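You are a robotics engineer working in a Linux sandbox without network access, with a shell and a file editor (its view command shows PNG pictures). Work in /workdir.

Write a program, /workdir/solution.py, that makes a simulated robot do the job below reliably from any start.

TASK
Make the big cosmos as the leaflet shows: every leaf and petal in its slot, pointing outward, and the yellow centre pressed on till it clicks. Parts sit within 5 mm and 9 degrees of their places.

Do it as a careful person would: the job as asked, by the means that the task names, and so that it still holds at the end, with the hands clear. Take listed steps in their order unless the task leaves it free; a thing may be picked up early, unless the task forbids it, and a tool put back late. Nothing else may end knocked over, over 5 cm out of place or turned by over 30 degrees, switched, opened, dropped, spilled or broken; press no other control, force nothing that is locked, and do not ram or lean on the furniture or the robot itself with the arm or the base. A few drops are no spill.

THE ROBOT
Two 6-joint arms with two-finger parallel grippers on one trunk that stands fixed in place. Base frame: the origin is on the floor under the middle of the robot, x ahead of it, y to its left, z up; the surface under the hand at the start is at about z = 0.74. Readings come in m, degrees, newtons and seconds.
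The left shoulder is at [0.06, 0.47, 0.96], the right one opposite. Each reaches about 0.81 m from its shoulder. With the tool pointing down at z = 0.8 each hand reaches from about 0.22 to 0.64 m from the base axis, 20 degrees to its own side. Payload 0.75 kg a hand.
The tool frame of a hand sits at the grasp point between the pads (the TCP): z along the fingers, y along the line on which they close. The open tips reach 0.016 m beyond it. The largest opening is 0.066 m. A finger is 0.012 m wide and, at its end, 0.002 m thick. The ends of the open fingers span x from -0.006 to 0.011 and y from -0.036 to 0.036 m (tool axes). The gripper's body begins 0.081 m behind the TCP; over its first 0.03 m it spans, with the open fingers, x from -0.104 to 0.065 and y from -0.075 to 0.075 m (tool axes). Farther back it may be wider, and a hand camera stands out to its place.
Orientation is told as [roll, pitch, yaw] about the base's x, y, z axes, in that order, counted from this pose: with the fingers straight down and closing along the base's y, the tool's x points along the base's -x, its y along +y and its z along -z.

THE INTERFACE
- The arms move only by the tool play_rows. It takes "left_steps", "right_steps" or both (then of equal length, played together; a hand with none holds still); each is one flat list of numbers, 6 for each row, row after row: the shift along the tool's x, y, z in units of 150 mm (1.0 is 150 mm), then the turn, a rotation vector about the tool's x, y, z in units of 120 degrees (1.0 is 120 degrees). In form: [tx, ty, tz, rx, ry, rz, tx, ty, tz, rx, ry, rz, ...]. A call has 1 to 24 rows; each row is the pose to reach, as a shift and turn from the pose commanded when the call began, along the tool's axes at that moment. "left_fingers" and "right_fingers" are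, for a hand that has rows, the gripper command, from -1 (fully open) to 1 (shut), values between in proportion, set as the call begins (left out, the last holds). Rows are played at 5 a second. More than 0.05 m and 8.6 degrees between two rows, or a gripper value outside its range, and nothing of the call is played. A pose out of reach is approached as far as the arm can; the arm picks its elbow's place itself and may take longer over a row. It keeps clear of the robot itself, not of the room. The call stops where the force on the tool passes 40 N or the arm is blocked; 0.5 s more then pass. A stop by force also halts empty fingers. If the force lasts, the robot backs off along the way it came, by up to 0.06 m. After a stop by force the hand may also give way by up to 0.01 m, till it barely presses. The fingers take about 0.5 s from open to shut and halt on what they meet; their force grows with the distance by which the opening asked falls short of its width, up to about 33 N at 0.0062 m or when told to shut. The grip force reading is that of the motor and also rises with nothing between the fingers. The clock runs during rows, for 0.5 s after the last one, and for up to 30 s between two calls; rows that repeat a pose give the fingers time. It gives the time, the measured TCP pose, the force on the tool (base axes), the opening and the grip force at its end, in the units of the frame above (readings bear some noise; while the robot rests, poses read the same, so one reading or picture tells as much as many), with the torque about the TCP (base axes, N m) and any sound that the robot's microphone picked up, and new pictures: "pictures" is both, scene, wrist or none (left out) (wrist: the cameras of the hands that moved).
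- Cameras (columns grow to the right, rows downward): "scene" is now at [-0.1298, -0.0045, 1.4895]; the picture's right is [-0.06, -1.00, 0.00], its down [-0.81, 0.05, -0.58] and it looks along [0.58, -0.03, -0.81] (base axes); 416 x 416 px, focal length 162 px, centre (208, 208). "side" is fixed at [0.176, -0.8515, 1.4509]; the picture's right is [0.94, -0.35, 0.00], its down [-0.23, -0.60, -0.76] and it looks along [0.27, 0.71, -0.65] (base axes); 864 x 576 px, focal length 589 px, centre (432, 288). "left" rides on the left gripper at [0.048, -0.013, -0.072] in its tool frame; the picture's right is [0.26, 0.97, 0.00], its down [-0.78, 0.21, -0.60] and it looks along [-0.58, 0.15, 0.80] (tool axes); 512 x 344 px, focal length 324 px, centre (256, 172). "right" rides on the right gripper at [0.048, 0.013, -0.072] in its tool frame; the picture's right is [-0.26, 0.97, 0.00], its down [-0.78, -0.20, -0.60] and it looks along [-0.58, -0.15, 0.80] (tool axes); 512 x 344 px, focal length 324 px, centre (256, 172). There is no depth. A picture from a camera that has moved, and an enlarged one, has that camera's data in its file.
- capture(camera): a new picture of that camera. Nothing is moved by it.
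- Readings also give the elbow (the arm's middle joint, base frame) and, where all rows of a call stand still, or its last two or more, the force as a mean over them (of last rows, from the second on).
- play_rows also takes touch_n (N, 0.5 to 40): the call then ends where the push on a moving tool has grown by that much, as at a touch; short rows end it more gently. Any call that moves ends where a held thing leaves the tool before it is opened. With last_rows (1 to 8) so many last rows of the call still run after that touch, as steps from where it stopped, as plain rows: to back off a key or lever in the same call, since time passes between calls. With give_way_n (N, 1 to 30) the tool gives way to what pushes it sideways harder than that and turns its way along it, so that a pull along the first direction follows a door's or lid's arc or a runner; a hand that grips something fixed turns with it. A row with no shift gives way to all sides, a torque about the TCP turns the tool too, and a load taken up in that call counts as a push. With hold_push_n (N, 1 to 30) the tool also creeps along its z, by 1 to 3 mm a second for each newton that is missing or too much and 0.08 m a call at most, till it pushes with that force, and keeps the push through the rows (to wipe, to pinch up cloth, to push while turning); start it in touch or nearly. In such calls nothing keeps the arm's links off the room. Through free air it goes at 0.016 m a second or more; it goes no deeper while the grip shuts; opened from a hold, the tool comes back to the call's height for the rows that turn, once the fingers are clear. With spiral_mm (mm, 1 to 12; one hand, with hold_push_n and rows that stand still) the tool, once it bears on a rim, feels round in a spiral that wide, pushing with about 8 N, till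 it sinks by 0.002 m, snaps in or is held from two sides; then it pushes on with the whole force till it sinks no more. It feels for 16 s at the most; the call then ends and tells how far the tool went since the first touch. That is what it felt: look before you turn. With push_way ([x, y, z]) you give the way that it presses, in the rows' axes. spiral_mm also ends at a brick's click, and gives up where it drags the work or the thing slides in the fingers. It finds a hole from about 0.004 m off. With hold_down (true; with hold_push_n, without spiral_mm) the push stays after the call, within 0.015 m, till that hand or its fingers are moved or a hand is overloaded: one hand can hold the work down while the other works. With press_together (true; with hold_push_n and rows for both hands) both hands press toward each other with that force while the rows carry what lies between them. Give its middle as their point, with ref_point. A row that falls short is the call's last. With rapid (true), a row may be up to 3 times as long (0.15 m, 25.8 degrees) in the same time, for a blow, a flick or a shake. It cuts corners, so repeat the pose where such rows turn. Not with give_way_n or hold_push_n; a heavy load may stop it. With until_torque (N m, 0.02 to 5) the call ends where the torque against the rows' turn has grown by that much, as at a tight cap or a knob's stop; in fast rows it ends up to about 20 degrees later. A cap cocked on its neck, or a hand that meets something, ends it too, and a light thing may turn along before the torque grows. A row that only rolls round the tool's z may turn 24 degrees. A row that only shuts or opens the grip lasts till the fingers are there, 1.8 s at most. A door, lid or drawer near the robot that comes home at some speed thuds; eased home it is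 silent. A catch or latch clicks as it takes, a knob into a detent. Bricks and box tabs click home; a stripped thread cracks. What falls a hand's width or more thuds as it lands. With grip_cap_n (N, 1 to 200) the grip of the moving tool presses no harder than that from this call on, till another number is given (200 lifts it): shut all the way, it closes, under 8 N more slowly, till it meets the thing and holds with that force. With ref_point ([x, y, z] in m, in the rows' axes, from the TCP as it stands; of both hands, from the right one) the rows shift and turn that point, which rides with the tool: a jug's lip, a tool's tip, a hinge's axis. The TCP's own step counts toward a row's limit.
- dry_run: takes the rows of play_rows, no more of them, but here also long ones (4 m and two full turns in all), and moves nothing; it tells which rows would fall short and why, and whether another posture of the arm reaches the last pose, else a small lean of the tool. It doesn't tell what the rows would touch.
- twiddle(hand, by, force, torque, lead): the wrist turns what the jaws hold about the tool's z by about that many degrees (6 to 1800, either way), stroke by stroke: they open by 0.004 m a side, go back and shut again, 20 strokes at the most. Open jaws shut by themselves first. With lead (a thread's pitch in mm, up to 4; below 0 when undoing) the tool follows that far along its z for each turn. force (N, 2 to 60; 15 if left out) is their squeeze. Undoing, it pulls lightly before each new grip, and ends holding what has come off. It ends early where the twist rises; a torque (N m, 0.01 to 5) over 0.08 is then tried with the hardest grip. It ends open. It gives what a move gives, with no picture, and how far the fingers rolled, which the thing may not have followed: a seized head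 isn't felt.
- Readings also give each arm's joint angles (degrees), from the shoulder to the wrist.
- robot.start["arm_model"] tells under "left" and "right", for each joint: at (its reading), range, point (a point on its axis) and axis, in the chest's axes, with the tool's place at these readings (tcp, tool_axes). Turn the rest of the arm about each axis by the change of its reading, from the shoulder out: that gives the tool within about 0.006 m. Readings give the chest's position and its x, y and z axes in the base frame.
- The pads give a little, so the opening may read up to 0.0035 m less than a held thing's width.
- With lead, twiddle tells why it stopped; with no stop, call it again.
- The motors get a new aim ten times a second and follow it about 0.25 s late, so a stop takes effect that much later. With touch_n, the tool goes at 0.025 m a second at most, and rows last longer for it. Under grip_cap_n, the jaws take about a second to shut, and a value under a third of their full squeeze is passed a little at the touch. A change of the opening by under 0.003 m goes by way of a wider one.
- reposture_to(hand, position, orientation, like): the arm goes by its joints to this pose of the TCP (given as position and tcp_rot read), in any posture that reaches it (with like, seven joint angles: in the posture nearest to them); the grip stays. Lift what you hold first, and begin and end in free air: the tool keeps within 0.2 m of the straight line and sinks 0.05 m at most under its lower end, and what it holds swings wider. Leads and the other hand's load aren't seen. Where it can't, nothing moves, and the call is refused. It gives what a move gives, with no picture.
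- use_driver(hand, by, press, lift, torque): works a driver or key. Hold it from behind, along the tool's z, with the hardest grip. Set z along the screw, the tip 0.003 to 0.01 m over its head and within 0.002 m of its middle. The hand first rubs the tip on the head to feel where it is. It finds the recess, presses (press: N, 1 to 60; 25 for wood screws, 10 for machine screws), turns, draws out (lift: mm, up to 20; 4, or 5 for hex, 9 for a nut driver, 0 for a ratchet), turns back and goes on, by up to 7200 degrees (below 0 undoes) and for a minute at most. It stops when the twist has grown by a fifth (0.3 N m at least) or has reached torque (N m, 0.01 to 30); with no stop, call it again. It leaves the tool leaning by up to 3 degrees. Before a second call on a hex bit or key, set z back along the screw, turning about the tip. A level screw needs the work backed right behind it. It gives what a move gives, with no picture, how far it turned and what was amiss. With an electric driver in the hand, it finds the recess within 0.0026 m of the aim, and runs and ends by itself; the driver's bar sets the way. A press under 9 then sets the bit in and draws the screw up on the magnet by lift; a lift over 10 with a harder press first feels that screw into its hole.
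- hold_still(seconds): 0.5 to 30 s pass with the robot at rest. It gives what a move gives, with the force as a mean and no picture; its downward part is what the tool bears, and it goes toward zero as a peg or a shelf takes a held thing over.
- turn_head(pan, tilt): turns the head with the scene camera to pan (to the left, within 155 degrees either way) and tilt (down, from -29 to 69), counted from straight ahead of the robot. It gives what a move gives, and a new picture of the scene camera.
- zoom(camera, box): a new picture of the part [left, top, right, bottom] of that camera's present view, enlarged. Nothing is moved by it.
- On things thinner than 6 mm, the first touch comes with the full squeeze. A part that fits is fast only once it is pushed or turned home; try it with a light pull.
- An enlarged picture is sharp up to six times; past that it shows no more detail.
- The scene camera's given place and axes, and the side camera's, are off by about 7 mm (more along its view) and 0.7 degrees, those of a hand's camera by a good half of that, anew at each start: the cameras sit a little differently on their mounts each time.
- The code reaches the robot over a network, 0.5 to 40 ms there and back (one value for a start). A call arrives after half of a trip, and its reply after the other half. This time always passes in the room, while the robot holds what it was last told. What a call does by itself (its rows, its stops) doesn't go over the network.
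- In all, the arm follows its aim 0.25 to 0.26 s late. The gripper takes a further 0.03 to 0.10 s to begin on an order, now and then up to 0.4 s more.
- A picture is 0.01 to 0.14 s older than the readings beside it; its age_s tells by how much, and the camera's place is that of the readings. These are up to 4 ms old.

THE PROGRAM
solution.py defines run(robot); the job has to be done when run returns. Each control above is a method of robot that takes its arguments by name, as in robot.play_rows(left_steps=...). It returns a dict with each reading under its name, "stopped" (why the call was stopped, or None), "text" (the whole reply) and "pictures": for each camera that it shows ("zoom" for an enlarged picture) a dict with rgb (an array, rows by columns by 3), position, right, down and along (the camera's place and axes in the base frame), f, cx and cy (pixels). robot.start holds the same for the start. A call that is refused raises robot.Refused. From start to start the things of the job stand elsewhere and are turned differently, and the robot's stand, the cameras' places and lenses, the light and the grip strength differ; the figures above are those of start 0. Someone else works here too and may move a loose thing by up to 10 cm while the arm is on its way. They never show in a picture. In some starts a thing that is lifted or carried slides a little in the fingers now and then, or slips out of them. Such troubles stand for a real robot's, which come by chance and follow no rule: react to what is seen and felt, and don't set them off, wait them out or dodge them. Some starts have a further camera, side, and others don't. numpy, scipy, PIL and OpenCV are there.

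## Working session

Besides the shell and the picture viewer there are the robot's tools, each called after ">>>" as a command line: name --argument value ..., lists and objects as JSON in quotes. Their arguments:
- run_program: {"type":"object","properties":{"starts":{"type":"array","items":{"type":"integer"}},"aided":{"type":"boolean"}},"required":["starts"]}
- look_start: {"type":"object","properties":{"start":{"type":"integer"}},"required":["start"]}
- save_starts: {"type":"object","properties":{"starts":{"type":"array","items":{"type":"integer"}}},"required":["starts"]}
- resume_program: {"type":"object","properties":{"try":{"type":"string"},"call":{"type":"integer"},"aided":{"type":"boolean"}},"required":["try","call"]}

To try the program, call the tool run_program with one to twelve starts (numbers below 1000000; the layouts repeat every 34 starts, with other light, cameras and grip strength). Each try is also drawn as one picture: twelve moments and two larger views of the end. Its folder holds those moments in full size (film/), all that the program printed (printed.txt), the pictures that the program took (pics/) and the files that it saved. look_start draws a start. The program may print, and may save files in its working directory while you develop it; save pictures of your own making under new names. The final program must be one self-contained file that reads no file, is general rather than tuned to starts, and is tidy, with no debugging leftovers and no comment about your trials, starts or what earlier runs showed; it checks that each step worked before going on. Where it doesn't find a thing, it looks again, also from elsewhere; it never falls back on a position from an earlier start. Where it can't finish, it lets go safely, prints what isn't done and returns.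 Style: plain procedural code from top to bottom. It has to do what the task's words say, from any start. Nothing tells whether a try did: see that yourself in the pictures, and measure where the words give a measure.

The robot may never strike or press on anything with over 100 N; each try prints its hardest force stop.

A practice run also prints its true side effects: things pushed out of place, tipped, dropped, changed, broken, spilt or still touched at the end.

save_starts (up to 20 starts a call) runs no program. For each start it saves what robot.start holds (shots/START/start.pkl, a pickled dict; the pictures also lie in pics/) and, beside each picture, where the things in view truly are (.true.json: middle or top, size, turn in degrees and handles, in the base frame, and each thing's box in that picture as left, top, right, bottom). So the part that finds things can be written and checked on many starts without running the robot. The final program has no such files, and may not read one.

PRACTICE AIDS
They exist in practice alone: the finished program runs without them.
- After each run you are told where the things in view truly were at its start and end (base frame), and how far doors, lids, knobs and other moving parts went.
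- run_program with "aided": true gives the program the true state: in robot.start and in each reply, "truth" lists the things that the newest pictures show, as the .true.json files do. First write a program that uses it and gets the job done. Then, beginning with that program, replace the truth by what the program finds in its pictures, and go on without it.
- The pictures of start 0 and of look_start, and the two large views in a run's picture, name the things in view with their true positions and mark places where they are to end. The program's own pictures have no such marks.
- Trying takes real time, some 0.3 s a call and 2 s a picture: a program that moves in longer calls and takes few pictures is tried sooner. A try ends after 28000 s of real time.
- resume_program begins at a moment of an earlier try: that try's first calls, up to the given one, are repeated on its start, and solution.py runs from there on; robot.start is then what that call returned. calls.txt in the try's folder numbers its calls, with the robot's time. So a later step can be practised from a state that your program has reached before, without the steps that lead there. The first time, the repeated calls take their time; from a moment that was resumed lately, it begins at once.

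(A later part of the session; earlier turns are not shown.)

```bash
cd /workdir; cat src/f_plan.py
```

```text
# ---------------------------------------------------------------- ways to hold a part

def grip_pose(lean, x, z, flipped=0):
    """The tool with its fingertips at (x, 0, z) of a part, leaning toward the part's x. Degrees and mm."""
    return (shift(np.asarray(x) * MM, 0, np.asarray(z) * MM) @ turn("y", np.asarray(lean) * DEG)
            @ turn("z", np.pi * np.asarray(flipped)) @ DOWN @ shift(*-PAD))


def grips_for(kind):
    """Tool poses in the part's frame, with the opening to come with and a cost for the less sure ones."""
    def add(poses, opening, cost):
        grips.extend(zip(poses, np.broadcast_to(opening, len(poses)), np.broadcast_to(cost, len(poses))))

    grips = []
    if kind == "centre":
        about, lean = grid(SPINS, (25, 12, 0, -12, -24, -35, -43, -52))
        add(turn("z", about) @ grip_pose(lean, -4 * np.sin(lean * DEG), 4), 0.056, abs(lean) / 150)
    else:
        lean, flipped = grid((0, -7, -14, -24, -34, -48, -62, -78, -95, -115, -140, -165, -190, -215, -240), (0, 1))
        x = np.interp(lean, (-250, -180, -90, -60, -35, -12, 0), (-3, 0, 3.5, 1, -1.5, -2.5, -5.5))
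        z = np.interp(lean, (-250, -180, -90, -35, -12, 0), (10, 16, 18, 20, 20, 18))
        add(grip_pose(lean, x, z, flipped), np.where(lean > -10, 0.036, 0.026),
            np.interp(lean, (-48, -34, -14, -7, 0), (0.1, 0, 0, 0.2, 0.5)) + 0.1 * flipped)
        # a part that lies on its side is taken across its tab, or by the blade's upper rim
        lean, flipped = grid((-120, -90, -60, 60, 90, 120), (0, 1))
        add(turn("z", np.pi / 2) @ grip_pose(lean, -np.sign(lean), 9, flipped), 0.02, 0.5)
        x, y, z = RIMS[kind][RIMS[kind][:, 1].argmax()]
        lean, flipped, side = grid((-25, 0, 25), (0, 1), (1, -1))
        add(shift(x, 0, z - 2 * MM) @ turn("y", -np.arctan(BLADES[kind][0])) @ turn("x", side * np.pi / 2)
            @ grip_pose(lean, 0, y / MM - 17, flipped), 0.032, 0.3)
    if kind == "leaf":
        add(grip_pose((5, 12, 20), 33, 37, 1), 0.056, 0)
    poses, opening, cost = (np.array(column) for column in zip(*grips))
    return Record(poses=poses, opening=opening, cost=cost)


SPINS = np.arange(0, 360, 30) * DEG
GRIPS = {kind: grips_for(kind) for kind in SLOTS}
LEAF_LOOK = 0.034  # a held leaf hides its slot unless it is this far out


def fit_to_insert(kind, G):
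    """Whether a part can be put into its slot with the tool at G in the part's frame."""
    x, y, z = np.moveaxis((G @ shift(*PAD))[..., :3, 3], -1, 0) / MM
    lean = np.arctan2(-G[..., 0, 2], -G[..., 2, 2]) / DEG
    if kind == "centre":
        return (G[..., 2, 2] < -np.cos(30 * DEG)) & (z > -1) & (z < 10)
    if kind == "leaf":
        return (G[..., 1, 1] < -0.97) & (lean > -8) & (lean < 30) & (x > 22)
    return (G[..., 1, 1] > 0.97) & (lean > -43) & (lean < -3) & (z > DEPTH / MM + 1.5) & (z < 27) & (abs(x + 2) < 6)


# ---------------------------------------------------------------- what the arms can take

def ground_of(job, stand=None, filled=None, without=None):
    """Heights of all on the table, fine and widened; the stand counts only if its pose is given."""
    fine = piled(job.fixed, [piece for part in job.parts if part is not without
                             for piece in pieces_at(part.kind, part.pose)])
    if stand is not None:
        flower = piled(0 * fine, stand_pieces(raised(stand, 0.008), job.filled if filled is None else filled))
        fine = np.maximum(piled(fine, [carry(stand, BASE)]), widened(flower, 2))
    return Record(fine=fine, wide=widened(fine, 3))


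def clearance(heights, points):
    return (points[..., 2] - at_cells(heights, points)).min(-1)


def strain(arm, ground, T, opening=0.026, reach=0.595):
    """How hard each of these tool poses is to take, from 0 up; infinite where it can't be."""
    shape, T = T.shape[:-2], T.reshape(-1, 4, 4)
    opening = np.broadcast_to(opening, shape).reshape(-1, 1, 1)
    length = norm(wrist_of(arm, T))
    cost = np.full(len(T), np.inf)
    ok = np.flatnonzero((length < reach) & (length > 0.24) & (T[:, 2, 2] < -0.3))
    play_room = np.zeros(len(T))
    play_room[ok] = joint_room(arm, T[ok])
    ok = np.flatnonzero(play_room > 0)
    for ok in np.array_split(ok, len(ok) // 5000 + 1):
        tips = mirrored(FINGERTIP) + np.repeat([[0, 0.5, 0], [0, -0.5, 0]], len(FINGERTIP), 0) * opening[ok]
        tips = carry(T[ok], tips)
        room = np.minimum(clearance(ground.fine, tips) + 8 * MM, clearance(ground.wide, carry(T[ok], HAND)) - 3 * MM)
        effort = (0.4 * np.clip(1 - room / 0.012, 0, 1) + 0.15 * (1 + T[ok, 2, 2])
                  + 0.3 * np.clip(1 - np.minimum((reach - length[ok]) / 0.045, play_room[ok] / 0.16), 0, 1) ** 2)
        cost[ok] = np.where((room > 0) & (tips[..., 2] > TABLE - 2 * MM).all(-1), effort, np.inf)
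    return cost.reshape(shape)


def insert_strain(arm, ground, kind, seats, grips):
    """The strain for each seat and each grip."""
    cost = np.max([strain(arm, ground, seats[..., None, :, :] @ shift(out, 0, 0.012) @ grips, reach=0.588)
                   for out in ((0, LEAF_LOOK) if kind == "leaf" else (0,))], 0)
    free = clearance(ground.fine, carry(seats, BODY[kind])) > 3 * MM
    return np.where(fit_to_insert(kind, grips) & free[..., None], cost, np.inf)


def slot_costs(job, kind, stands):
    """For each arm, each place of the stand, each empty slot and each grip, the strain of putting a part in."""
    usable, ground = fit_to_insert(kind, GRIPS[kind].poses), ground_of(job)
    seats = stands[..., None, :, :] @ SEATS[kind][~job.filled[kind]]
    costs = np.full((2, *seats.shape[:-2], len(usable)), np.inf, "f4")
    costs[..., usable] = [insert_strain(arm, ground, kind, seats, GRIPS[kind].poses[usable]) for arm in job.arms]
    if kind == "centre":  # it may be turned at will
        return np.tile(costs.reshape(*costs.shape[:-1], len(SPINS), -1).min(-2), len(SPINS))
    return costs


def viewing_pose(job, arm, point, like, distance):
    """A tool pose, turned much like the given one, from which the hand's camera has a free view of the point."""
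    about, lean, off = grid(np.arange(0, 360, 15), (-35, -20, -5, 10, 25), (20, 28, 38))
    poses = turn("z", about * DEG) @ turn("y", lean * DEG) @ DOWN
    rays = (poses @ turn("y", -off * DEG))[:, :3, 2]
    poses[:, :3, 3] = point - distance * rays - poses[:, :3, :3] @ arm.mount[:3, 3]
    ground = ground_of(job, job.stand)
    sight = clearance(ground.wide, point - rays[:, None] * np.linspace(0.07, distance, 15)[:, None])
    costs = (strain(arm, ground, raised(poses, -0.015), 0.066) + 1.5 * rays[:, 2] + 2 * (sight < 0)
             + 0.2 * norm(joints_for(arm, poses)[:, 3:] - joints_for(arm, like)[3:]) + abs(off - 28) / 100)
    if np.isfinite(costs.min()):
        return poses[costs.argmin()]
    if distance > 0.5:
        raise Trouble("there is no place to look from")
    return viewing_pose(job, arm, point, like, distance + 0.05)


# ---------------------------------------------------------------- places to set a part down

def free_spots(job, kind, ground):
    """Poses in which a part can lie safely on the table or a rack, clear of all else."""
    x, y, yaw = grid(np.arange(0.3, 0.66, 0.025), np.arange(-0.5, 0.5, 0.025),
                     np.arange(0, 360, 360 if kind == "centre" else 30) * DEG)
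    poses = shift(x, y) @ turn("z", yaw)
    level = np.select([ndimage.binary_erosion(job.cells == label, iterations=4) for label in (BARE, RACK)],
                      [TABLE, TABLE + RACK_H], np.nan)
    level[ndimage.binary_dilation(job.cells == VOID, iterations=10)] = np.nan
    span = 0.0 if kind == "centre" else norm(RIMS[kind][-1])
    near, far = (at_cells(level, (poses @ shift(along))[:, :3, 3]) for along in (0, span))
    ok = np.isfinite(near + far) & (far == near if kind == "leaf" else far >= near)
    tilt = LYING[kind] - np.arcsin((far - near)[ok] / (span or 1))
    poses = shift(0, 0, near[ok] + HALF_X * np.sin(tilt)) @ poses[ok] @ turn("y", tilt)
    loose = np.where(ground.wide > widened(job.fixed, 3) + MM, ground.wide, 0)
    points = carry(poses, BODY[kind])
    return poses[(clearance(ground.fine, points) > -5 * MM) & (clearance(loose, points) > 0.2)]


def releases_for(kind):
    """Poses to let a part go in, in the frame of the spot where it is to lie, and how unsure each is.

    The first ones have it lie or tip over its blade's end. From the others it drops and rolls, to lie as it may.
    """
    if kind == "centre":
        poses, risk = turn("z", SPINS[::3]), np.zeros(4)
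    else:
        more, tip = np.array([0, 20 * DEG, 72 * DEG - LYING[kind], 82 * DEG - LYING[kind]]), shift(*RIMS[kind][-1])
        poses, risk = tip @ turn("y", more) @ inv(tip), np.array([0, 0.2, 0.5, 0.7]) * (1 + (kind == "leaf"))
    roll, tilt, height = grid(np.arange(-180, 180, 15), np.arange(-180, 180, 20), (0, 0.02, 0.04))
    rolled = nudged(turn("y", LYING[kind]), np.c_[np.zeros((len(roll), 3)), roll, tilt, 0 * roll] * DEG)
    return Record(poses=np.concatenate([poses, turn("y", -LYING[kind]) @ on_ground(kind, rolled, height)]),
                  risk=np.r_[risk, 1.5 + np.hypot(roll / 25, tilt / 50) + height / 0.03])


def release_risks(kind, G):
    """The risk of each release with the tool at G in the part's frame; infinite if the table is in the hand's way."""
    tools = turn("y", LYING[kind]) @ RELEASES[kind].poses @ G
    return np.where((tools[:, 2, 2] < -0.33) & (carry(tools, HAND)[..., 2].min(1) > 0), RELEASES[kind].risk, np.inf)


RELEASES = {kind: releases_for(kind) for kind in SLOTS}
LEAST_RISKS = {kind: np.array([release_risks(kind, G).min() for G in GRIPS[kind].poses]) for kind in SLOTS}


def route_for(job, kind):
    """What it takes to get a part into the stand: for each arm and grip, and from each free spot.

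    It counts on the stand being at its goal. Setting a part down costs 1.
    """
    stand, grips = job.stand if job.goal is None else job.goal, GRIPS[kind]
    ground, later = ground_of(job, job.stand), ground_of(job, stand, with_crown(job))
    spots = free_spots(job, kind, later)
    spots = spots[~in_the_way(ndimage.minimum_filter(swept(job, stand), 7), carry(spots, BODY[kind]))]
    direct = slot_costs(job, kind, stand).min(1)
    if kind != phase_of(job):
        direct = np.minimum(direct, np.where(fit_to_insert(kind, grips.poses), 1.2, np.inf))
    take = np.array([strain(arm, later, spots[:, None] @ grips.poses, grips.opening) + grips.cost
                     for arm in job.arms])
    put = np.array([np.min([strain(arm, ground, spots[:, None] @ (release @ grips.poses)) + risk
                            for release, risk in zip(RELEASES[kind].poses[:4], RELEASES[kind].risk)], 0)
                    for arm in job.arms])
    put = np.minimum(put, put.min(2, keepdims=True) + np.maximum(LEAST_RISKS[kind], 2) + 0.5)
    onward = direct
    for _ in range(4):
        value = (take + onward[:, None]).min((0, 2))
        aside = 1 + (put + value[:, None]).min(1, initial=np.inf)
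        onward = np.minimum(direct, aside)
    return Record(direct=direct, aside=aside, spots=spots, value=value)


def choose_spot(job, arm):
    """Where to let go of the held part so that it is easiest to go on with: that pose, the spot, and the risk."""
    route, ground, G = route_for(job, arm.kind), ground_of(job, job.stand), inv(arm.held)
    room = at_cells(ndimage.distance_transform_edt(job.cells <= RACK) * CELL, middle_of(arm.kind, route.spots))
    risks, value, least, choice = release_risks(arm.kind, G), np.minimum(route.value, 9), np.inf, None
    for way in risks.argsort():
        if risks[way] + value.min(initial=np.inf) >= least:
            break
        poses = route.spots @ RELEASES[arm.kind].poses[way]
        costs = strain(arm, ground, poses @ G) + value + risks[way] + min(risks[way], 2) * np.clip(1 - room / 0.13, 0, 1)
        if costs.min() < least:
            least, choice = costs.min(), (poses[costs.argmin()], route.spots[costs.argmin()], risks[way])
    if choice is None:
        raise Trouble("there is no room to set the part down")
    return choice


def choose_seat(job, arm):
    """The slot for the held part: of those within easy reach the hardest, and none over a part still to be taken."""
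    kind, index = arm.kind, np.flatnonzero(~job.filled[arm.kind])
    spins = turn("z", np.arange(0, 360, 15 if kind == "centre" else 360) * DEG)
    seats = (job.stand @ SEATS[kind][index])[:, None] @ spins
    costs = insert_strain(arm, ground_of(job), kind, seats, inv(arm.held)[None])[..., 0]
    if kind != "centre":
        ways = np.isfinite(slot_costs(job, kind, job.stand)).sum((0, 2))
        costs += (0.08 * ways + 0.3 * job.misses[kind][index])[:, None]
        for part in job.parts:
            costs += 0.5 * (norm((seats @ shift(0.06))[..., :2, 3] - part.pose[:2, 3]) < 0.12)
    if not np.isfinite(costs).any():
        return None
    slot, spin = np.unravel_index(costs.argmin(), costs.shape)
    return index[slot], spins[spin]


# ---------------------------------------------------------------- which part next, and how

def pick_options(job, part, ground):
    """Tool poses in the part's frame for each grip, square to it or askew, and each arm's cost for them."""
    grips = GRIPS[part.kind]
    if part.kind == "centre":
        yaw = roll = np.zeros(1)
    elif part.pose[2, 2] > np.cos(10 * DEG):
        yaw, roll = grid((0, -8, 8), (0,))
    else:
        yaw, roll = grid((0, -12, 12, -25, 25, -38, 38), (0, -10, 10, -20, 20, -30, 30))
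    square = part.pose @ grips.poses
    about = shift(*(square @ shift(*PAD))[:, :3, 3].T) @ turn("z", heading(square))
    poses = about @ (turn("z", yaw * DEG) @ turn("x", roll * DEG))[:, None] @ inv(about) @ square
    opening = np.minimum(grips.opening + 0.3 * MM * (abs(yaw) + abs(roll))[:, None], 0.066)
    askew = (abs(yaw) + 1.3 * abs(roll))[:, None]
    cost = grips.cost + askew / 100 + (askew / 40) ** 2 + np.where((grips.opening > 0.05) & (askew > 16), np.inf, 0)
    costs = np.array([strain(arm, ground, poses, opening) + cost for arm in job.arms])
    return inv(part.pose) @ poses, opening, costs + failures(job, part)[:, None]


def choose_pick(job, parts, onward):
    """The best way to take one of these parts, where onward(kind) tells what each arm and grip costs thereafter."""
    picks = []
    for part in parts:
        poses, opening, costs = pick_options(job, part, ground_of(job, job.stand, without=part))
        costs = costs + onward(part.kind)[:, None] + 1 - part.score
        side, askew, grip = np.unravel_index(costs.argmin(), costs.shape)
        picks.append(Record(part=part, arm=job.arms[side], grip=grip, pose=poses[askew, grip],
                            opening=opening[askew, grip], cost=costs.min()))
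    return min((pick for pick in picks if np.isfinite(pick.cost)), key=lambda pick: pick.cost, default=None)


def failures(job, part):
    """A cost for each arm and grip that has already failed on this part."""
    costs = np.zeros((2, len(GRIPS[part.kind].cost)))
    for pick in job.failed:
        if same_part(pick.part, part):
            costs += 0.3
            costs[int(pick.arm.side < 0), pick.grip] += 0.5
    return costs


def phase_of(job):
    return next((kind for kind in SLOTS if not job.filled[kind].all()), None)


def with_crown(job):
    """The slots that will be filled while the present kind of part is being taken."""
    return {kind: filled | (kind == "large" == phase_of(job)) for kind, filled in job.filled.items()}


def hemmed_in(job, part, stand):
    """Whether a part can't be taken with ease once the stand is there and has its large petals."""
    if phase_of(job) == "leaf" or norm(part.pose[:2, 3] - stand[:2, 3]) > 0.3:
        return False
    now, later = (pick_options(job, part, ground)[2].min() for ground in
                  (ground_of(job, without=part), ground_of(job, stand, with_crown(job), part)))
    return later > max(now + 0.3, 0.8)


# ---------------------------------------------------------------- where the stand is best worked on

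def stand_points(filled):
    return np.vstack([rings((82, -123), count=24)] + [carry(SEATS[kind][filled[kind]], BODY[kind][8::2]).reshape(-1, 3)
                                                      for kind in ("leaf", "large")]) - [0, 0, 3 * MM]


def crowding(job, places):
    """How far the stand's base at these places comes too near to a rack, the table's edge or anything fixed."""
    return np.maximum(BASE_R + 0.025 - CELL * at_cells(ndimage.distance_transform_edt(job.cells == BARE), places), 0)


def slide_path(job, goals):
    """The stand's poses along a way to each of these goals, which bends where it has to."""
    along, bends = np.linspace(0, 1, 17)[1:, None], np.array([0, 0.4, -0.4, 0.9, -0.9, 1.5, -1.5])
    way = (goals - job.stand)[..., None, None, :2, 3]
    ways = way * along + way[..., ::-1] * [1, -1] * bends[:, None, None] * along * (1 - along)
    best = ((crowding(job, job.stand[:2, 3] + ways) ** 2).sum(-1) + 2e-4 * abs(bends)).argmin(-1)
    way = np.take_along_axis(ways, best[..., None, None, None], -3)[..., 0, :, :]
    yaw = (heading(goals) - heading(job.stand) + np.pi) % (2 * np.pi) - np.pi
    return shift(way[..., 0], way[..., 1]) @ job.stand @ turn("z", yaw[..., None] * along[:, 0])


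def swept(job, goal):
    """For each cell, how high a thing may be there if the stand is to slide to the goal."""
    ceiling = np.full_like(job.fixed, 9)
    if goal is not job.stand:
        path = slide_path(job, goal)
        leaves = (path[:, None] @ SEATS["leaf"][job.filled["leaf"]]).reshape(-1, 4, 4)
        ceiling[piled(0 * job.fixed, carry(leaves, BODY["leaf"])) > 0] = TABLE + 0.04
        ceiling[piled(0 * job.fixed, carry(path, rings((84, 0)))) > 0] = 0
    return ceiling


def in_the_way(ceiling, points):
    return (points[..., 2] > at_cells(ceiling, points)).any(-1)


def stand_grips(job, goal):
    """The best arm and tool pose, in the stand's frame, for sliding it by its boss to the goal."""
    about, lean = grid(np.arange(0, 360, 10), (30, 15, 0, -12, -25, -35, -45, -55))
    grips = turn("z", about * DEG) @ grip_pose(lean, -4 * np.sin(lean * DEG), 5)
    alone = piled(np.zeros_like(job.fixed), seated_pieces(job.stand, job.filled))
    fits = clearance(alone, carry(job.stand @ grips, np.vstack([HAND, mirrored(FINGERTIP + [0, 0.013, 0])]))) > 0
    poses = np.concatenate([job.stand[None], slide_path(job, goal)])[:, None] @ grips
    ground = ground_of(job)
    costs = np.array([np.where(fits & (abs(np.diff(joints_for(arm, poses), axis=0)) < 1).all((0, 2)),
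                               strain(arm, ground, poses).max(0), np.inf) for arm in job.arms])
    side, grip = np.unravel_index(costs.argmin(), costs.shape)
    return (job.arms[side], grips[grip]) if np.isfinite(costs.min()) else None


def grip_costs(job, part):
    """For each arm and grip, about what it takes to have the part held so, if need be by way of the table."""
    costs = pick_options(job, part, ground_of(job, without=part))[2].min(1)
    best = costs.min(1, keepdims=True)
    return np.minimum(np.minimum(costs, 3), np.minimum(best + 1.2, best[::-1] + 1.8)).astype("f4")


def phase_cost(job, kind, goals):
    """For each place of the stand, about how many extra moves the parts of this kind would take.

    The next part counts in full, the others less, since the stand can be moved again for them.
    """
    slots, rows, total = slot_costs(job, kind, goals), np.arange(len(goals)), 0
    grips = [grip_costs(job, part)[:, None, None] for part in sure_parts(job, kind)] or [0]
    pairs = np.stack([(slots + costs).min((0, 3)) for costs in grips], 1)
    for most in [6] + [0.9] * (min(pairs.shape[1:]) - 1):
        part, slot = np.unravel_index(pairs.reshape(-1, len(grips) * pairs.shape[2]).argmin(1), pairs.shape[1:])
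        total += np.minimum(pairs[rows, part, slot], most)
        pairs[rows, part] = pairs[rows, :, slot] = np.inf
    return total


def goal_costs(job, goals, stuck):
    """For each place of the stand, about how many extra moves the rest of the job would take from there."""
    now = phase_of(job)
    points = carry(slide_path(job, goals), stand_points(job.filled))
    brink = at_cells(ndimage.distance_transform_edt(job.cells != VOID) * CELL, goals[:, :3, 3])
    costs = 1.5 * np.clip(1 - brink / 0.17, 0, 1)
    for dead_end in job.dead_ends:
        away = (goals - dead_end)[:, :2]
        costs += 4 * np.clip(1 - norm(away[..., 3]) / 0.1 - norm(away[..., 0]) / 2, 0, 1)
    for part, is_stuck in zip(job.parts, stuck):
        shape = widened(piled(0 * job.fixed, pieces_at(part.kind, part.pose)), 1)
        blocks = (clearance(shape, points).min(1) < 0) & (norm(goals - job.stand).sum(-1) > 0)
        distance = norm(goals[:, :2, 3] - part.pose[:2, 3])
        if is_stuck:
            costs += 8 * blocks + (6 if part.kind == now else 2) * np.clip((0.24 - distance) / 0.1, 0, 1)
        else:
            costs += blocks | (distance < (0.11 if now == "leaf" or part.kind == "large" else 0.18))
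    kinds = [kind for kind in SLOTS if not job.filled[kind].all()]
    return costs + sum(weight * phase_cost(job, kind, goals) for kind, weight in zip(kinds, (1, 0.15)))


def choose_goal(job, must_move):
    """Where to slide the stand for the parts now due; None if it may as well stay."""
    stuck = [np.isinf(pick_options(job, part, ground_of(job, job.stand, without=part))[2].min()) for part in job.parts]
    goals, costs = job.stand[None], goal_costs(job, job.stand[None], stuck) + 9 * must_move
    around = nudged(job.stand, [-0.09, 0, 0])
    for count, spread in ((5000, spread_of((170, 150, 0), (0, 0, 180))), (400, spread_of((20, 20, 0), (0, 0, 25)))):
        tries = nudged(around, RANDOM.uniform(-spread, spread, (count, 6)))
        room = clearance(np.where(job.cells == VOID, TABLE + 0.01, job.fixed - 5 * MM),
                         carry(slide_path(job, tries), stand_points(job.filled)))
        tries = tries[room[:, 2:].min(1) > 0]
        way = (tries - job.stand)[:, :2]
        effort = 0.7 + 2 * norm(way[..., 3]) + 0.1 * norm(way[..., 0]) + 25 * crowding(job, tries[:, :2, 3])
        goals, costs = np.concatenate([goals, tries]), np.r_[costs, effort + goal_costs(job, tries, stuck)]
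        best = next(k for k in costs.argsort() if k == 0 or stand_grips(job, goals[k]))
        if best == 0:
            return None
        around = goals[best]
    return around


# ---------------------------------------------------------------- the next step

def next_pick(job):
    """The part to take next: first those in the way, then those that are due. None if the stand is to be moved."""
    def onward(kind):
        if (kind, job.goal is None) not in known:
            route = route_for(job, kind)
            due = kind == now and job.goal is None
            known[kind, job.goal is None] = np.minimum(route.direct, route.aside) if due else route.aside
        return known[kind, job.goal is None]

    known, now, pick = {}, phase_of(job), None
    if job.goal is None:
        pick = choose_pick(job, sure_parts(job, now), onward)
        job.dead_ends += [job.stand] * (pick is None)
        if pick is None or job.may_slide and (pick.cost > 1 or not job.filled[now].any()):
            job.goal, job.may_slide = choose_goal(job, pick is None), False
        if pick is None and job.goal is None:
            raise Trouble(f"no {now} part can be taken as things stand")
    stand = job.stand if job.goal is None else job.goal
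    ceiling = swept(job, stand)
    blocking = [part for part in job.parts if in_the_way(ceiling, carry(part.pose, BODY[part.kind]))]
    first = choose_pick(job, blocking + [part for part in job.parts if hemmed_in(job, part, stand)], onward)
    if first is None and blocking:
        job.dead_ends, job.goal = job.dead_ends + [job.goal], None
        raise Trouble("a part blocks the stand's way")
    return first or (pick if job.goal is None else None)
```

```bash
cd /workdir; cat src/g_act.py src/h_run.py
```

```text
# ---------------------------------------------------------------- looking with a hand's camera

OPEN, EMPTY = 0.066, 0.001
GAIN = 0.5


def use(job, arm):
    """Get the other arm out of this one's way."""
    for other in job.arms:
        if other is not arm:
            park(other)


def height_near(job, point):
    """How high the hand must pass within its own length of the point."""
    return ground_of(job, job.stand).fine[(norm(CELLS - point[:2]) < 0.2) & (CELLS[..., 0] > BEAM_X)].max() + 0.03


def see_part(job, arm, view, part):
    """Find a part anew near where it is thought to be. Gives its pose as this arm reckons."""
    def rating(found):
        step = gap(part.pose @ pivot, found[0] @ pivot)
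        return found[1] - 5 * norm(step[:2]) - 0.1 * min(norm(step[3:]), 0.5)

    kind, pivot, view = part.kind, shift(*MIDDLE[part.kind]), Record(**{**vars(view), "T": nudged(view.T, -arm.offset)})
    T, fit = polish(lambda poses: part_score(view, kind, poses @ inv(pivot)), part.pose @ pivot,
                    spread_of((7, 7, 2), 0 if kind == "centre" else 3), 9, 250)
    T, met = fit_part([view], kind, T @ inv(pivot), spread_of(2, 3), (2.5, 1.5, 0.8))
    found = [(T, 0.7 * fit + 0.3 * met), *find_parts(view, kind, 2, place_of(part), 0.04)]
    found = [(T, score) for T, score in found if score > 0.45]
    if not found:
        raise Trouble(f"the {kind} part is not where it was seen")
    T = max(found, key=rating)[0]
    return nudged(nudged(part.pose, (T - part.pose)[:3, 3]) if kind == "centre" else T, arm.offset)


def follow_part(arm, earlier, kind, T, mm, degrees):
    """The pose of a part that is near the pose T. An earlier view from elsewhere helps to tell its tilt."""
    def score(poses):
        return part_score(view, kind, poses @ inv(pivot)) + 0.5 * part_score(earlier, kind, poses @ inv(pivot))

    view, pivot = look(arm), shift(*MIDDLE[kind])
    turns = (0,) if kind == "centre" else (0.5, 2, 3) if mm > 4 else (0.5,)
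    starts = [T] + [polish(score, T @ pivot, spread_of(mm, k * degrees), 10, 250)[0] @ inv(pivot) for k in turns]
    fits = [fit_part([view], kind, start, spread_of(mm, degrees), (4, 3, 2, 1.2, 0.8, 0.6), T[2, 2] < 0.985)
            for start in starts]
    T, met = max(fits, key=lambda fit: fit[1] + 0.5 * score(fit[0][None] @ pivot)[0])
    if met < 0.45:
        raise Trouble(f"the {kind} part was lost from sight")
    return T


def see_held(arm, views, loosely=False, with_tab=True):
    """Mend the pose of the held part from these views. Gives the share of its edges that were met."""
    def score(steps):
        return part_score(views[0], kind, pad @ steps @ inv(pad) @ T)

    def fit(step, freedom, reaches=(4, 3, 2, 1.2, 0.8, 0.5, 0.4)):
        found, met = fit_part(views, kind, pad @ step @ inv(pad) @ T, freedom * play_room, reaches, with_tab)
        return found, met, met - min(0.01 * norm(gap(T @ HEAD, found @ HEAD) / spread_of(1, 2)), 0.15)

    kind, tool = arm.kind, views[0].tool
    T, pad = tool @ arm.held, tool @ shift(*PAD) @ shift(0, 0, -0.005)
    play_room = spread_of(1, 2) if kind in ("leaf", "centre") else spread_of((1, 0.3, 1), (0.6, 2, 0.6))
    swung = turn("y", np.arange(-40, 41, 4) * DEG * (kind != "centre"))
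    fits = [fit(swung[10], 1, (2, 1.2, 0.8, 0.5, 0.4))]
    if loosely or fits[0][1] < 0.75:
        near = [polish(score, step, 2.5 * play_room, 8, 250)[0] for step in (swung[10], swung[score(swung).argmax()])]
        fits += [fit(step, 2.5) for step in (*near, *swung[8:13:2])]
    if with_tab and max(met for _, met, _ in fits) < 0.6:
        fits += [fit(polish(score, step, spread_of(5, 12 * (kind != "centre")), 10, 400)[0], 3) for step in swung[::4]]
    T, arm.met, _ = max(fits, key=lambda fit: fit[2])
    arm.held = inv(tool) @ T
    return arm.met


def see_stand(job, arm, views, loosely=False):
    """Mend the stand's pose as this arm reckons it. Any lean that it shows tells what the wrist's joints are off."""
    tool, fresh, stand = views[0].tool, arm.stand is None, stand_for(job, arm)
    if arm.kind:
        views = [hide(view, pieces_at(arm.kind, tool @ arm.held), int(view.f / 130)) for view in views]
    fits = [] if loosely else [fit_stand(views, stand, job.filled, spread_of(2, 0.4), (3, 2, 1.2, 0.8, 0.5))]
    if loosely or fits[0][1] < 0.42:
        fits += [fit_stand(views, start, job.filled, spread_of(5, 3 if loosely else 1), (5, 4, 3, 2, 1.2, 0.8, 0.5))
                 for start in (stand, *(track_stand(views[0], stand, job.filled, mm)[0] for mm in (4, 9)))]
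    stand, met = max(fits, key=lambda fit: fit[1])
    if met < (0.42 if loosely else 0.25) or norm(gap(job.stand, stand) / spread_of(40, 14)) > 1:
        raise Trouble("the stand is not where it was seen")
    q = joints_for(arm, told(arm))
    axes = np.array([gap(tool_for(arm, q), tool_for(arm, q + step))[3:] / 1e-4 for step in 1e-4 * np.eye(6)[3:]])
    error = gap(stand, job.stand)[3:] * [0, 0, fresh * (0.5 if arm.tuned else 1)] + np.cross(stand[:3, 2], UP)
    change = np.linalg.solve(axes @ axes.T + 0.02 * np.eye(3), axes @ error)
    arm.twist = np.clip(arm.twist + np.r_[0, 0, 0, change], -7 * DEG, 7 * DEG)
    arm.stand = reading(arm) @ inv(tool) @ stand
    if not arm.tuned:
        arm.tuned, arm.offset = True, gap(job.stand, arm.stand)[:3]
    return met


def stand_for(job, arm):
    return nudged(job.stand, arm.offset) if arm.stand is None else arm.stand


def visit_stand(job, arm, like):
    """Have a look at the stand with an empty hand."""
    travel(arm, nudged(viewing_pose(job, arm, job.stand[:3, 3], like, 0.18), arm.offset), opening=OPEN)
    see_stand(job, arm, [look(arm)], loosely=True)


# ---------------------------------------------------------------- taking and setting down

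def close_in(arm, T):
    """Bring the tool the last millimetres to T, as near as it gets."""
    glide(arm, drawn_back(T, 0.005), GAIN)
    for _ in range(3):
        if (missing := glide(arm, T, GAIN)) < 1.5 * MM:
            break
    if missing > 4 * MM:
        raise Trouble(f"something is in the {arm.name} hand's way")


def squared(held, G):
    """How a part lies in the hand once the pads have centred it and turned it square for the grip G."""
    across = held[:3, :3] @ G[:3, 1]
    held = nudged(shift(*PAD), np.r_[0, 0, 0, np.cross(across, [0, 1, 0])]) @ shift(*-PAD) @ held
    return nudged(held, [0, -carry(held @ G, PAD[None])[0, 1], 0])


def lies_otherwise(job, part, T):
    """Whether a close look shows a part turned too far for the chosen grip. If so, its pose is mended."""
    if norm(gap(part.pose, T)[3:]) < 14 * DEG:
        return False
    if part.score < SEEN_CLOSELY:
        job.failed.pop()
    part.pose, part.score = nudged(T, place_of(part) - middle_of(part.kind, T)), SEEN_CLOSELY
    return True


def take(job, pick):
    """Look at a part and pick it up, unless it turns out to lie otherwise than the grip was chosen for."""
    arm, part, kind = pick.arm, pick.part, pick.part.kind
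    use(job, arm)
    if not arm.tuned and norm((job.stand[:3, 3] - arm.shoulder)[:2]) < 0.68:
        visit_stand(job, arm, reading(arm))
    job.failed.append(pick)
    view_from = viewing_pose(job, arm, place_of(part), part.pose @ pick.pose, 0.2)
    travel(arm, nudged(view_from, arm.offset), opening=OPEN)
    first = hide(look(arm), stand_pieces(nudged(job.stand, arm.offset), job.filled), 4)
    T = see_part(job, arm, first, part)
    if lies_otherwise(job, part, T):
        return
    travel(arm, drawn_back(T @ pick.pose, 0.035), height_near(job, place_of(part)))
    for _ in range(3):
        before, T = T, follow_part(arm, first, kind, T, 6, 3)
        if lies_otherwise(job, part, T):
            return
        if norm((T - before)[:3] @ pick.pose @ np.r_[PAD, 1]) < 0.007:
            break
        glide(arm, drawn_back(T @ pick.pose, 0.03), GAIN)
    glide(arm, drawn_back(T @ pick.pose, 0.016), GAIN, opening=max(pick.opening, 0.04))
    T = follow_part(arm, first, kind, T, 3, 2)
    arm.offset += 0.5 * (np.clip(middle_of(kind, T) - place_of(part), -0.025, 0.025) - arm.offset)
    glide(arm, drawn_back(T @ pick.pose, 0.01), GAIN, opening=pick.opening)
    close_in(arm, T @ pick.pose)
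    held = squared(inv(reading(arm)) @ T, GRIPS[kind].poses[pick.grip])
    if grip(arm, 0) < EMPTY:
        raise Trouble(f"the fingers missed the {kind} part")
    arm.kind, arm.held = kind, held
    job.parts = [other for other in job.parts if other is not part]
    glide(arm, raised(reading(arm), 0.045), stride=0.012)
    if see_held(arm, [look(arm)], loosely=True) < 0.4 or opening_of(arm) < EMPTY:
        raise Trouble(f"the {kind} part is not in the hand as it should be")
    job.failed = [other for other in job.failed if not same_part(other.part, part)]


def well_held(arm):
    """Whether the part lies in the fingers so that it can go into its slot."""
    low, high = {"leaf": (0.0365, 0.0415), "centre": (0.035, 0.0395)}.get(arm.kind, (0.009, 0.0123))
    return low < opening_of(arm) < high and arm.met > 0.5 and fit_to_insert(arm.kind, inv(arm.held))


def let_go(arm, opening, distance):
    arm.kind = None
    grip(arm, opening)
    glide(arm, drawn_back(reading(arm), distance), stride=0.02)


def set_down(job, arm):
    """Lay the held part on a free spot, and ease the fingers off it so that it doesn't keel over."""
    release, spot, risk = choose_spot(job, arm)
    T = nudged(release, arm.offset) @ inv(arm.held)
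    travel(arm, raised(T, 0.025))
    glide(arm, raised(T, 0.008), GAIN)
    if opening_of(arm) < EMPTY:
        raise Trouble(f"the {arm.kind} part has left the hand")
    unsure = risk > 0.4 or arm.met < 0.5
    glide(arm, raised(T, 0 if unsure else -0.004), stride=0.004)
    relax(arm)
    job.parts.append(Record(kind=arm.kind, pose=spot, score=0.9))
    job.stale, arm.kind = job.stale or unsure, None
    grip(arm, opening_of(arm) + 0.004)
    let_go(arm, OPEN if unsure else min(opening_of(arm) + 0.016, OPEN), 0.045)


def slide_stand(job):
    """Take the stand by its boss, ease its weight and slide it to the goal."""
    goal, job.goal, job.stale = job.goal, None, True
    choice = stand_grips(job, goal)
    if choice is None:
        raise Trouble("the stand can't be slid there")
    arm, G = choice
    use(job, arm)
    visit_stand(job, arm, job.stand @ G)
    travel(arm, drawn_back(arm.stand @ G, 0.04), TABLE + STAND_H + 0.05, opening=0.028)
    see_stand(job, arm, [look(arm)], loosely=True)
    glide(arm, drawn_back(arm.stand @ G, 0.018), GAIN)
    close_in(arm, arm.stand @ G)
    if abs(grip(arm, 0) - 2 * BOSS_R) > 0.003:
        raise Trouble("the fingers missed the stand's boss")
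    path = nudged(slide_path(job, goal), gap(job.stand, arm.stand)) @ G
    for other in job.arms:
        other.stand = None
    glide(arm, raised(path[0], 0.02), stride=0.005)
    rows = [within_reach(arm, raised(T, 0.02)) for A, B in zip(path, path[1:]) for T in line(A, B, 0.01)]
    drive(arm, joints_for(arm, np.array(rows)))
    glide(arm, path[-1], stride=0.004)
    relax(arm)
    job.stand = goal
    let_go(arm, 0.028, 0.04)


# ---------------------------------------------------------------- putting a part into its slot

FIRST_LOOK = {"leaf": (LEAF_LOOK, 0, 0.125), "large": (-0.055, 0, 0.05), "small": (-0.042, 0, 0.06)}
AIM = {"leaf": (1.4 * MM, -0.3 * MM), "large": (-1.2 * MM, 0), "small": (-1.6 * MM, 0)}
NUDGES = np.array([(0, 0), (-1.2, 0), (0, 0), (1.5, 0), (0, 1.5), (0, -1.5), (-2.6, 0), (2.8, 0)]) * MM


def holding(arm, slot, x, y, z):
    """The tool pose that holds the part square to the slot, at that place from its mouth."""
    return arm.stand @ slot @ shift(x, y, z) @ inv(arm.held)


def tab_at(arm, slot):
    return (inv(arm.stand @ slot) @ reading(arm) @ arm.held)[:3, 3]


def see_both(job, arm, loosely=False, zoom_on=None):
    """Look at the held part and the stand; closely too, if a point is given."""
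    views = [look(arm)] + ([] if zoom_on is None else [look(arm, zoom_on, 0.03)])
    in_front = [carry(arm.stand, piece) for piece in (BOSS, PEG)] if arm.kind == "small" and not loosely else []
    held_views = [hide(view, in_front, int(view.f / 200)) for view in views[:1 if arm.kind == "leaf" else 2]]
    if see_held(arm, held_views) < 0.35 or opening_of(arm) < EMPTY:
        raise Trouble(f"the {arm.kind} part has left the hand")
    see_stand(job, arm, views, loosely)


def beside_peg(arm, stand, slot, side, height):
    """The tool pose that holds the centre to one side of the peg, which it would hide from above."""
    T = stand @ slot @ shift(0, 0, height) @ inv(arm.held)
    return nudged(T, (0.038 * side * T[:3, 1] + 0.3 * (height - 0.02) * T[:3, 0]) * [1, 1, 0])


def see_from_both_sides(job, arm, slot):
    """Find the peg. Errors of the two looks cancel."""
    stands = []
    for side in (1, -1):
        glide(arm, beside_peg(arm, arm.stand, slot, side, 0.025), GAIN)
        see_both(job, arm)
        stands.append(arm.stand)
    arm.stand = nudged(stands[0], gap(*stands) / 2)


def push_in(arm, slot, nudge):
    """Lower the tab into the slot till it bears on something. Tells whether it went home."""
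    held = arm.held
    sink_onto(arm, held[:3, 3], (arm.stand @ slot @ shift(*nudge))[:3, 3], 0.005)
    for depth, least in ((None, -0.009), (0.008, 0.002), (0.013, 0.006), (DEPTH + 0.006, DEPTH - 0.004)):
        if depth:
            glide(arm, holding(arm, slot, *nudge, -depth), stride=0.003)
        if arm.kind == "leaf" and depth != 0.013 or depth == DEPTH + 0.006:
            see_held(arm, [look(arm)], with_tab=False)
        swung = norm(gap(held, arm.held)[3:])
        if -tab_at(arm, slot)[2] < least or swung > (14 if depth else 4) * DEG:
            return False
    return True


def feed_in(job, arm, slot):
    """Take aim and try till the tab goes into the slot. Tells whether it did."""
    kind, mouth = arm.kind, (arm.stand @ slot)[:3, 3]
    if kind != "leaf":
        glide(arm, holding(arm, slot, 0, 0, 0.042), GAIN)
    for nudge in NUDGES + AIM[kind]:
        if kind == "leaf":
            glide(arm, holding(arm, slot, LEAF_LOOK, 0, 0.012), GAIN)
            see_both(job, arm, zoom_on=mouth)
        glide(arm, holding(arm, slot, 0, 0, 0.018), GAIN)
        glide(arm, holding(arm, slot, 0, 0, 0.009), GAIN)
        see_both(job, arm, zoom_on=None if kind == "leaf" else mouth + [0, 0, 0.012])
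        if not well_held(arm):
            break
        for _ in range(3):
            if norm(tab_at(arm, slot) - [0, 0, 0.009]) > 0.005:
                glide(arm, holding(arm, slot, 0, 0, 0.009), GAIN)
        if push_in(arm, slot, nudge):
            return True
        glide(arm, raised(reading(arm), 0.014 - tab_at(arm, slot)[2]), stride=0.008)
        if not fit_to_insert(kind, inv(arm.held)):
            break
    return False


def press_on(job, arm, slot):
    """Set the centre on its peg and press till it clicks. Tells whether it did."""
    for nudge in NUDGES:
        see_from_both_sides(job, arm, slot)
        if not well_held(arm):
            break
        for height in (0.016, 0.008):
            glide(arm, holding(arm, slot, 0, 0, height), GAIN)
        arm.heard = ""
        sink_onto(arm, arm.held[:3, 3], (arm.stand @ slot @ shift(*nudge, -0.002))[:3, 3], 0.005)
        for depth, least in ((0.008, -0.002), (0.012, 0.002), (0.017, 0.003), (0.023, 0.004), (0.03, 0.004)):
            glide(arm, holding(arm, slot, *nudge, -depth), stride=0.003)
            if "snap" in arm.heard:
                return True
            if -tab_at(arm, slot)[2] < least:
                break
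        glide(arm, raised(reading(arm), 0.023 - tab_at(arm, slot)[2]), stride=0.008)
    return False


def insert(job, arm, index, spin):
    """Put the held part into its place, let go, and see that it sits."""
    kind, slot = arm.kind, SLOTS[arm.kind][index] @ spin
    job.misses[kind][index], job.may_slide, stand = job.misses[kind][index] + 1, True, stand_for(job, arm)
    travel(arm, beside_peg(arm, stand, slot, 1, 0.05) if kind == "centre"
           else stand @ slot @ shift(*FIRST_LOOK[kind]) @ inv(arm.held))
    see_both(job, arm, loosely=True)
    if not well_held(arm) or not (press_on if kind == "centre" else feed_in)(job, arm, slot):
        glide(arm, raised(reading(arm), 0.03))
        return set_down(job, arm)
    for _ in range(3):
        relax(arm)
        width, job.filled[kind][index] = opening_of(arm), True
        let_go(arm, width + 0.009, 0.04)
        if kind == "centre" or (proud := stands_proud(job, arm, kind, index)) < 3 * MM:
            job.dead_ends, job.stale = [], job.stale or job.filled[kind].all()
            return
        glide(arm, drawn_back(holding(arm, slot, 0, 0, proud - DEPTH), 0.02), GAIN, opening=width + 0.012)
        close_in(arm, holding(arm, slot, 0, 0, proud - DEPTH))
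        grip(arm, 0)
        glide(arm, holding(arm, slot, 0, 0, -DEPTH - 0.008), stride=0.003)
    raise Trouble(f"the {kind} part does not go all the way in")


def stands_proud(job, arm, kind, index):
    """How far a part that was let go stands out of its slot."""
    grip(arm, OPEN)
    view = look(arm)
    see_stand(job, arm, [view])
    seat = view.tool @ inv(reading(arm)) @ arm.stand @ SEATS[kind][index]
    starts = seat @ shift(0, 0, np.array([0, 4, 8, 11]) * MM) @ turn("y", np.array([3, 4, 6, 10]) * DEG)
    fits = [fit_part([view], kind, start, spread_of((1, 1, 2), (2, 3, 2)), (2.5, 2, 1.2, 0.8, 0.6), False)
            for start in starts]
    T, met = max(fits, key=lambda fit: fit[1] - 5 * norm((fit[0] - seat)[:3, 3]))
    error = gap(np.eye(4), inv(seat) @ T)
    if met < 0.35 or norm(error[:2]) > 0.006:
        job.filled[kind][index] = False
        raise Trouble(f"the {kind} part is not in its slot")
    return error[2]


# ---------------------------------------------------------------- the job

MOST_STEPS, MOST_TROUBLES, MOST_DEAD_ENDS = 200, 25, 7


def survey(job):
    for arm in job.arms:
        park(arm)
    before = job.stand
    take_stock(job, scene_view(job))
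    job.stale = False
    if before is None or norm(gap(before, job.stand) * [1, 1, 1, 0.1, 0.1, 0.1]) > 0.025:
        job.goal, job.may_slide = None, True
        for arm in job.arms:
            arm.stand = None


def glance(job, kind, point):
    """What a hand's camera finds of this kind round a point, from a side picked at random."""
    arm = job.arms[int(point[1] < 0)]
    use(job, arm)
    like = shift(*point) @ turn("z", RANDOM.uniform(-2, 2) - arm.side * 0.5) @ DOWN
    travel(arm, nudged(viewing_pose(job, arm, point, like, 0.25), arm.offset), opening=OPEN)
    view = look(arm)
    view = hide(Record(**{**vars(view), "T": nudged(view.T, -arm.offset)}), stand_pieces(job.stand, job.filled), 6)
    return [Record(kind=kind, pose=settled(job, kind, T, view.T[:3, 3]),
                   score=score - 0.2 * (1 - in_sight(view, carry(T, BODY[kind])).mean()))
            for T, score in find_parts(view, kind, 2) if at_cells(bulk(job.cells), middle_of(kind, T)) < 0.6]


def search(job, kind):
    """Look for a missing part again: from the head, then with the hands wherever it may be."""
    survey(job)
    if sure_parts(job, kind):
        return
    x, y = grid((0.38, 0.56), (0.1, 0.3, 0.5, -0.1, -0.3, -0.5))
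    points = [*(place_of(hint) for hint in sorted(job.hints, key=lambda hint: -hint.score) if hint.kind == kind),
              *carry(shift(*job.stand[:3, 3]), rings((90, -115), count=4)), *np.c_[x, y, 0 * x + TABLE]]
    best = None
    while points and (best is None or belief(job, best) < SURE):
        point = points.pop(0)
        for part in glance(job, kind, point):
            if belief(job, part) > (0.5 if best is None else belief(job, best)):
                best, points = part, [place_of(part)] + points
    if best is None:
        job.dead_ends.append(job.stand)
        job.goal = choose_goal(job, True)
        raise Trouble(f"a {kind} part is nowhere to be seen")
    best.score, job.stale = SEEN_CLOSELY, True
    job.parts = [part for part in job.parts if part.kind != kind] + best_parts(job, kind, job.parts + [best])


def recover(job):
    """After any trouble: forget what is not truly held, get the hands clear, and look at everything anew."""
    job.shaken, job.stale = False, True
    for pick in job.failed:
        pick.part.score = min(pick.part.score, SURE)
    for arm in job.arms:
        if opening_of(arm) < EMPTY:
            arm.kind = None
        if not arm.parked:
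            if not arm.kind:
                grip(arm, min(opening_of(arm) + 0.015, OPEN))
            play(arm, line(arm.aim, drawn_back(arm.aim, 0.035), 0.02))


def step(job):
    kind, arm = phase_of(job), next((arm for arm in job.arms if arm.kind), None)
    if arm:
        use(job, arm)
        seat = choose_seat(job, arm) if arm.kind == kind and job.goal is None and well_held(arm) else None
        return insert(job, arm, *seat) if seat else set_down(job, arm)
    if job.goal is None and not sure_parts(job, kind):
        return search(job, kind)
    pick = next_pick(job)
    return take(job, pick) if pick else slide_stand(job)


def finish(job):
    """Leave the hands empty and clear, and tell what isn't done."""
    for arm in job.arms:
        for action in (lambda: recover(job) if job.shaken else None, lambda: set_down(job, arm) if arm.kind else None,
                       lambda: park(arm)):
            try:
                action()
            except (Trouble, job.robot.Refused) as trouble:
                print(trouble)
    for kind, filled in job.filled.items():
        if not filled.all():
            print(f"not done: {(~filled).sum()} of {len(filled)} {kind} parts are not in place")


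def run(robot):
    job = Record(robot=robot, arms=[make_arm(robot, name) for name in ("left", "right")], boxes=None, cells=None,
                 tilt=50, stand=None, goal=None, may_slide=True, parts=[], hints=[], failed=[], dead_ends=[],
                 backdrop=np.nan, stale=True, shaken=False,
                 filled={kind: np.zeros(len(slots), bool) for kind, slots in SLOTS.items()},
                 misses={kind: np.zeros(len(slots)) for kind, slots in SLOTS.items()})
    work(job)


def work(job):
    troubles = 0
    for _ in range(MOST_STEPS):
        try:
            if job.shaken:
                recover(job)
            if job.stale:
                survey(job)
            if phase_of(job) is None or len(job.dead_ends) > MOST_DEAD_ENDS:
                break
            step(job)
        except (Trouble, job.robot.Refused) as trouble:
            print(trouble)
            job.shaken, troubles = True, troubles + 1
            if troubles > MOST_TROUBLES:
                break
    finish(job)
```

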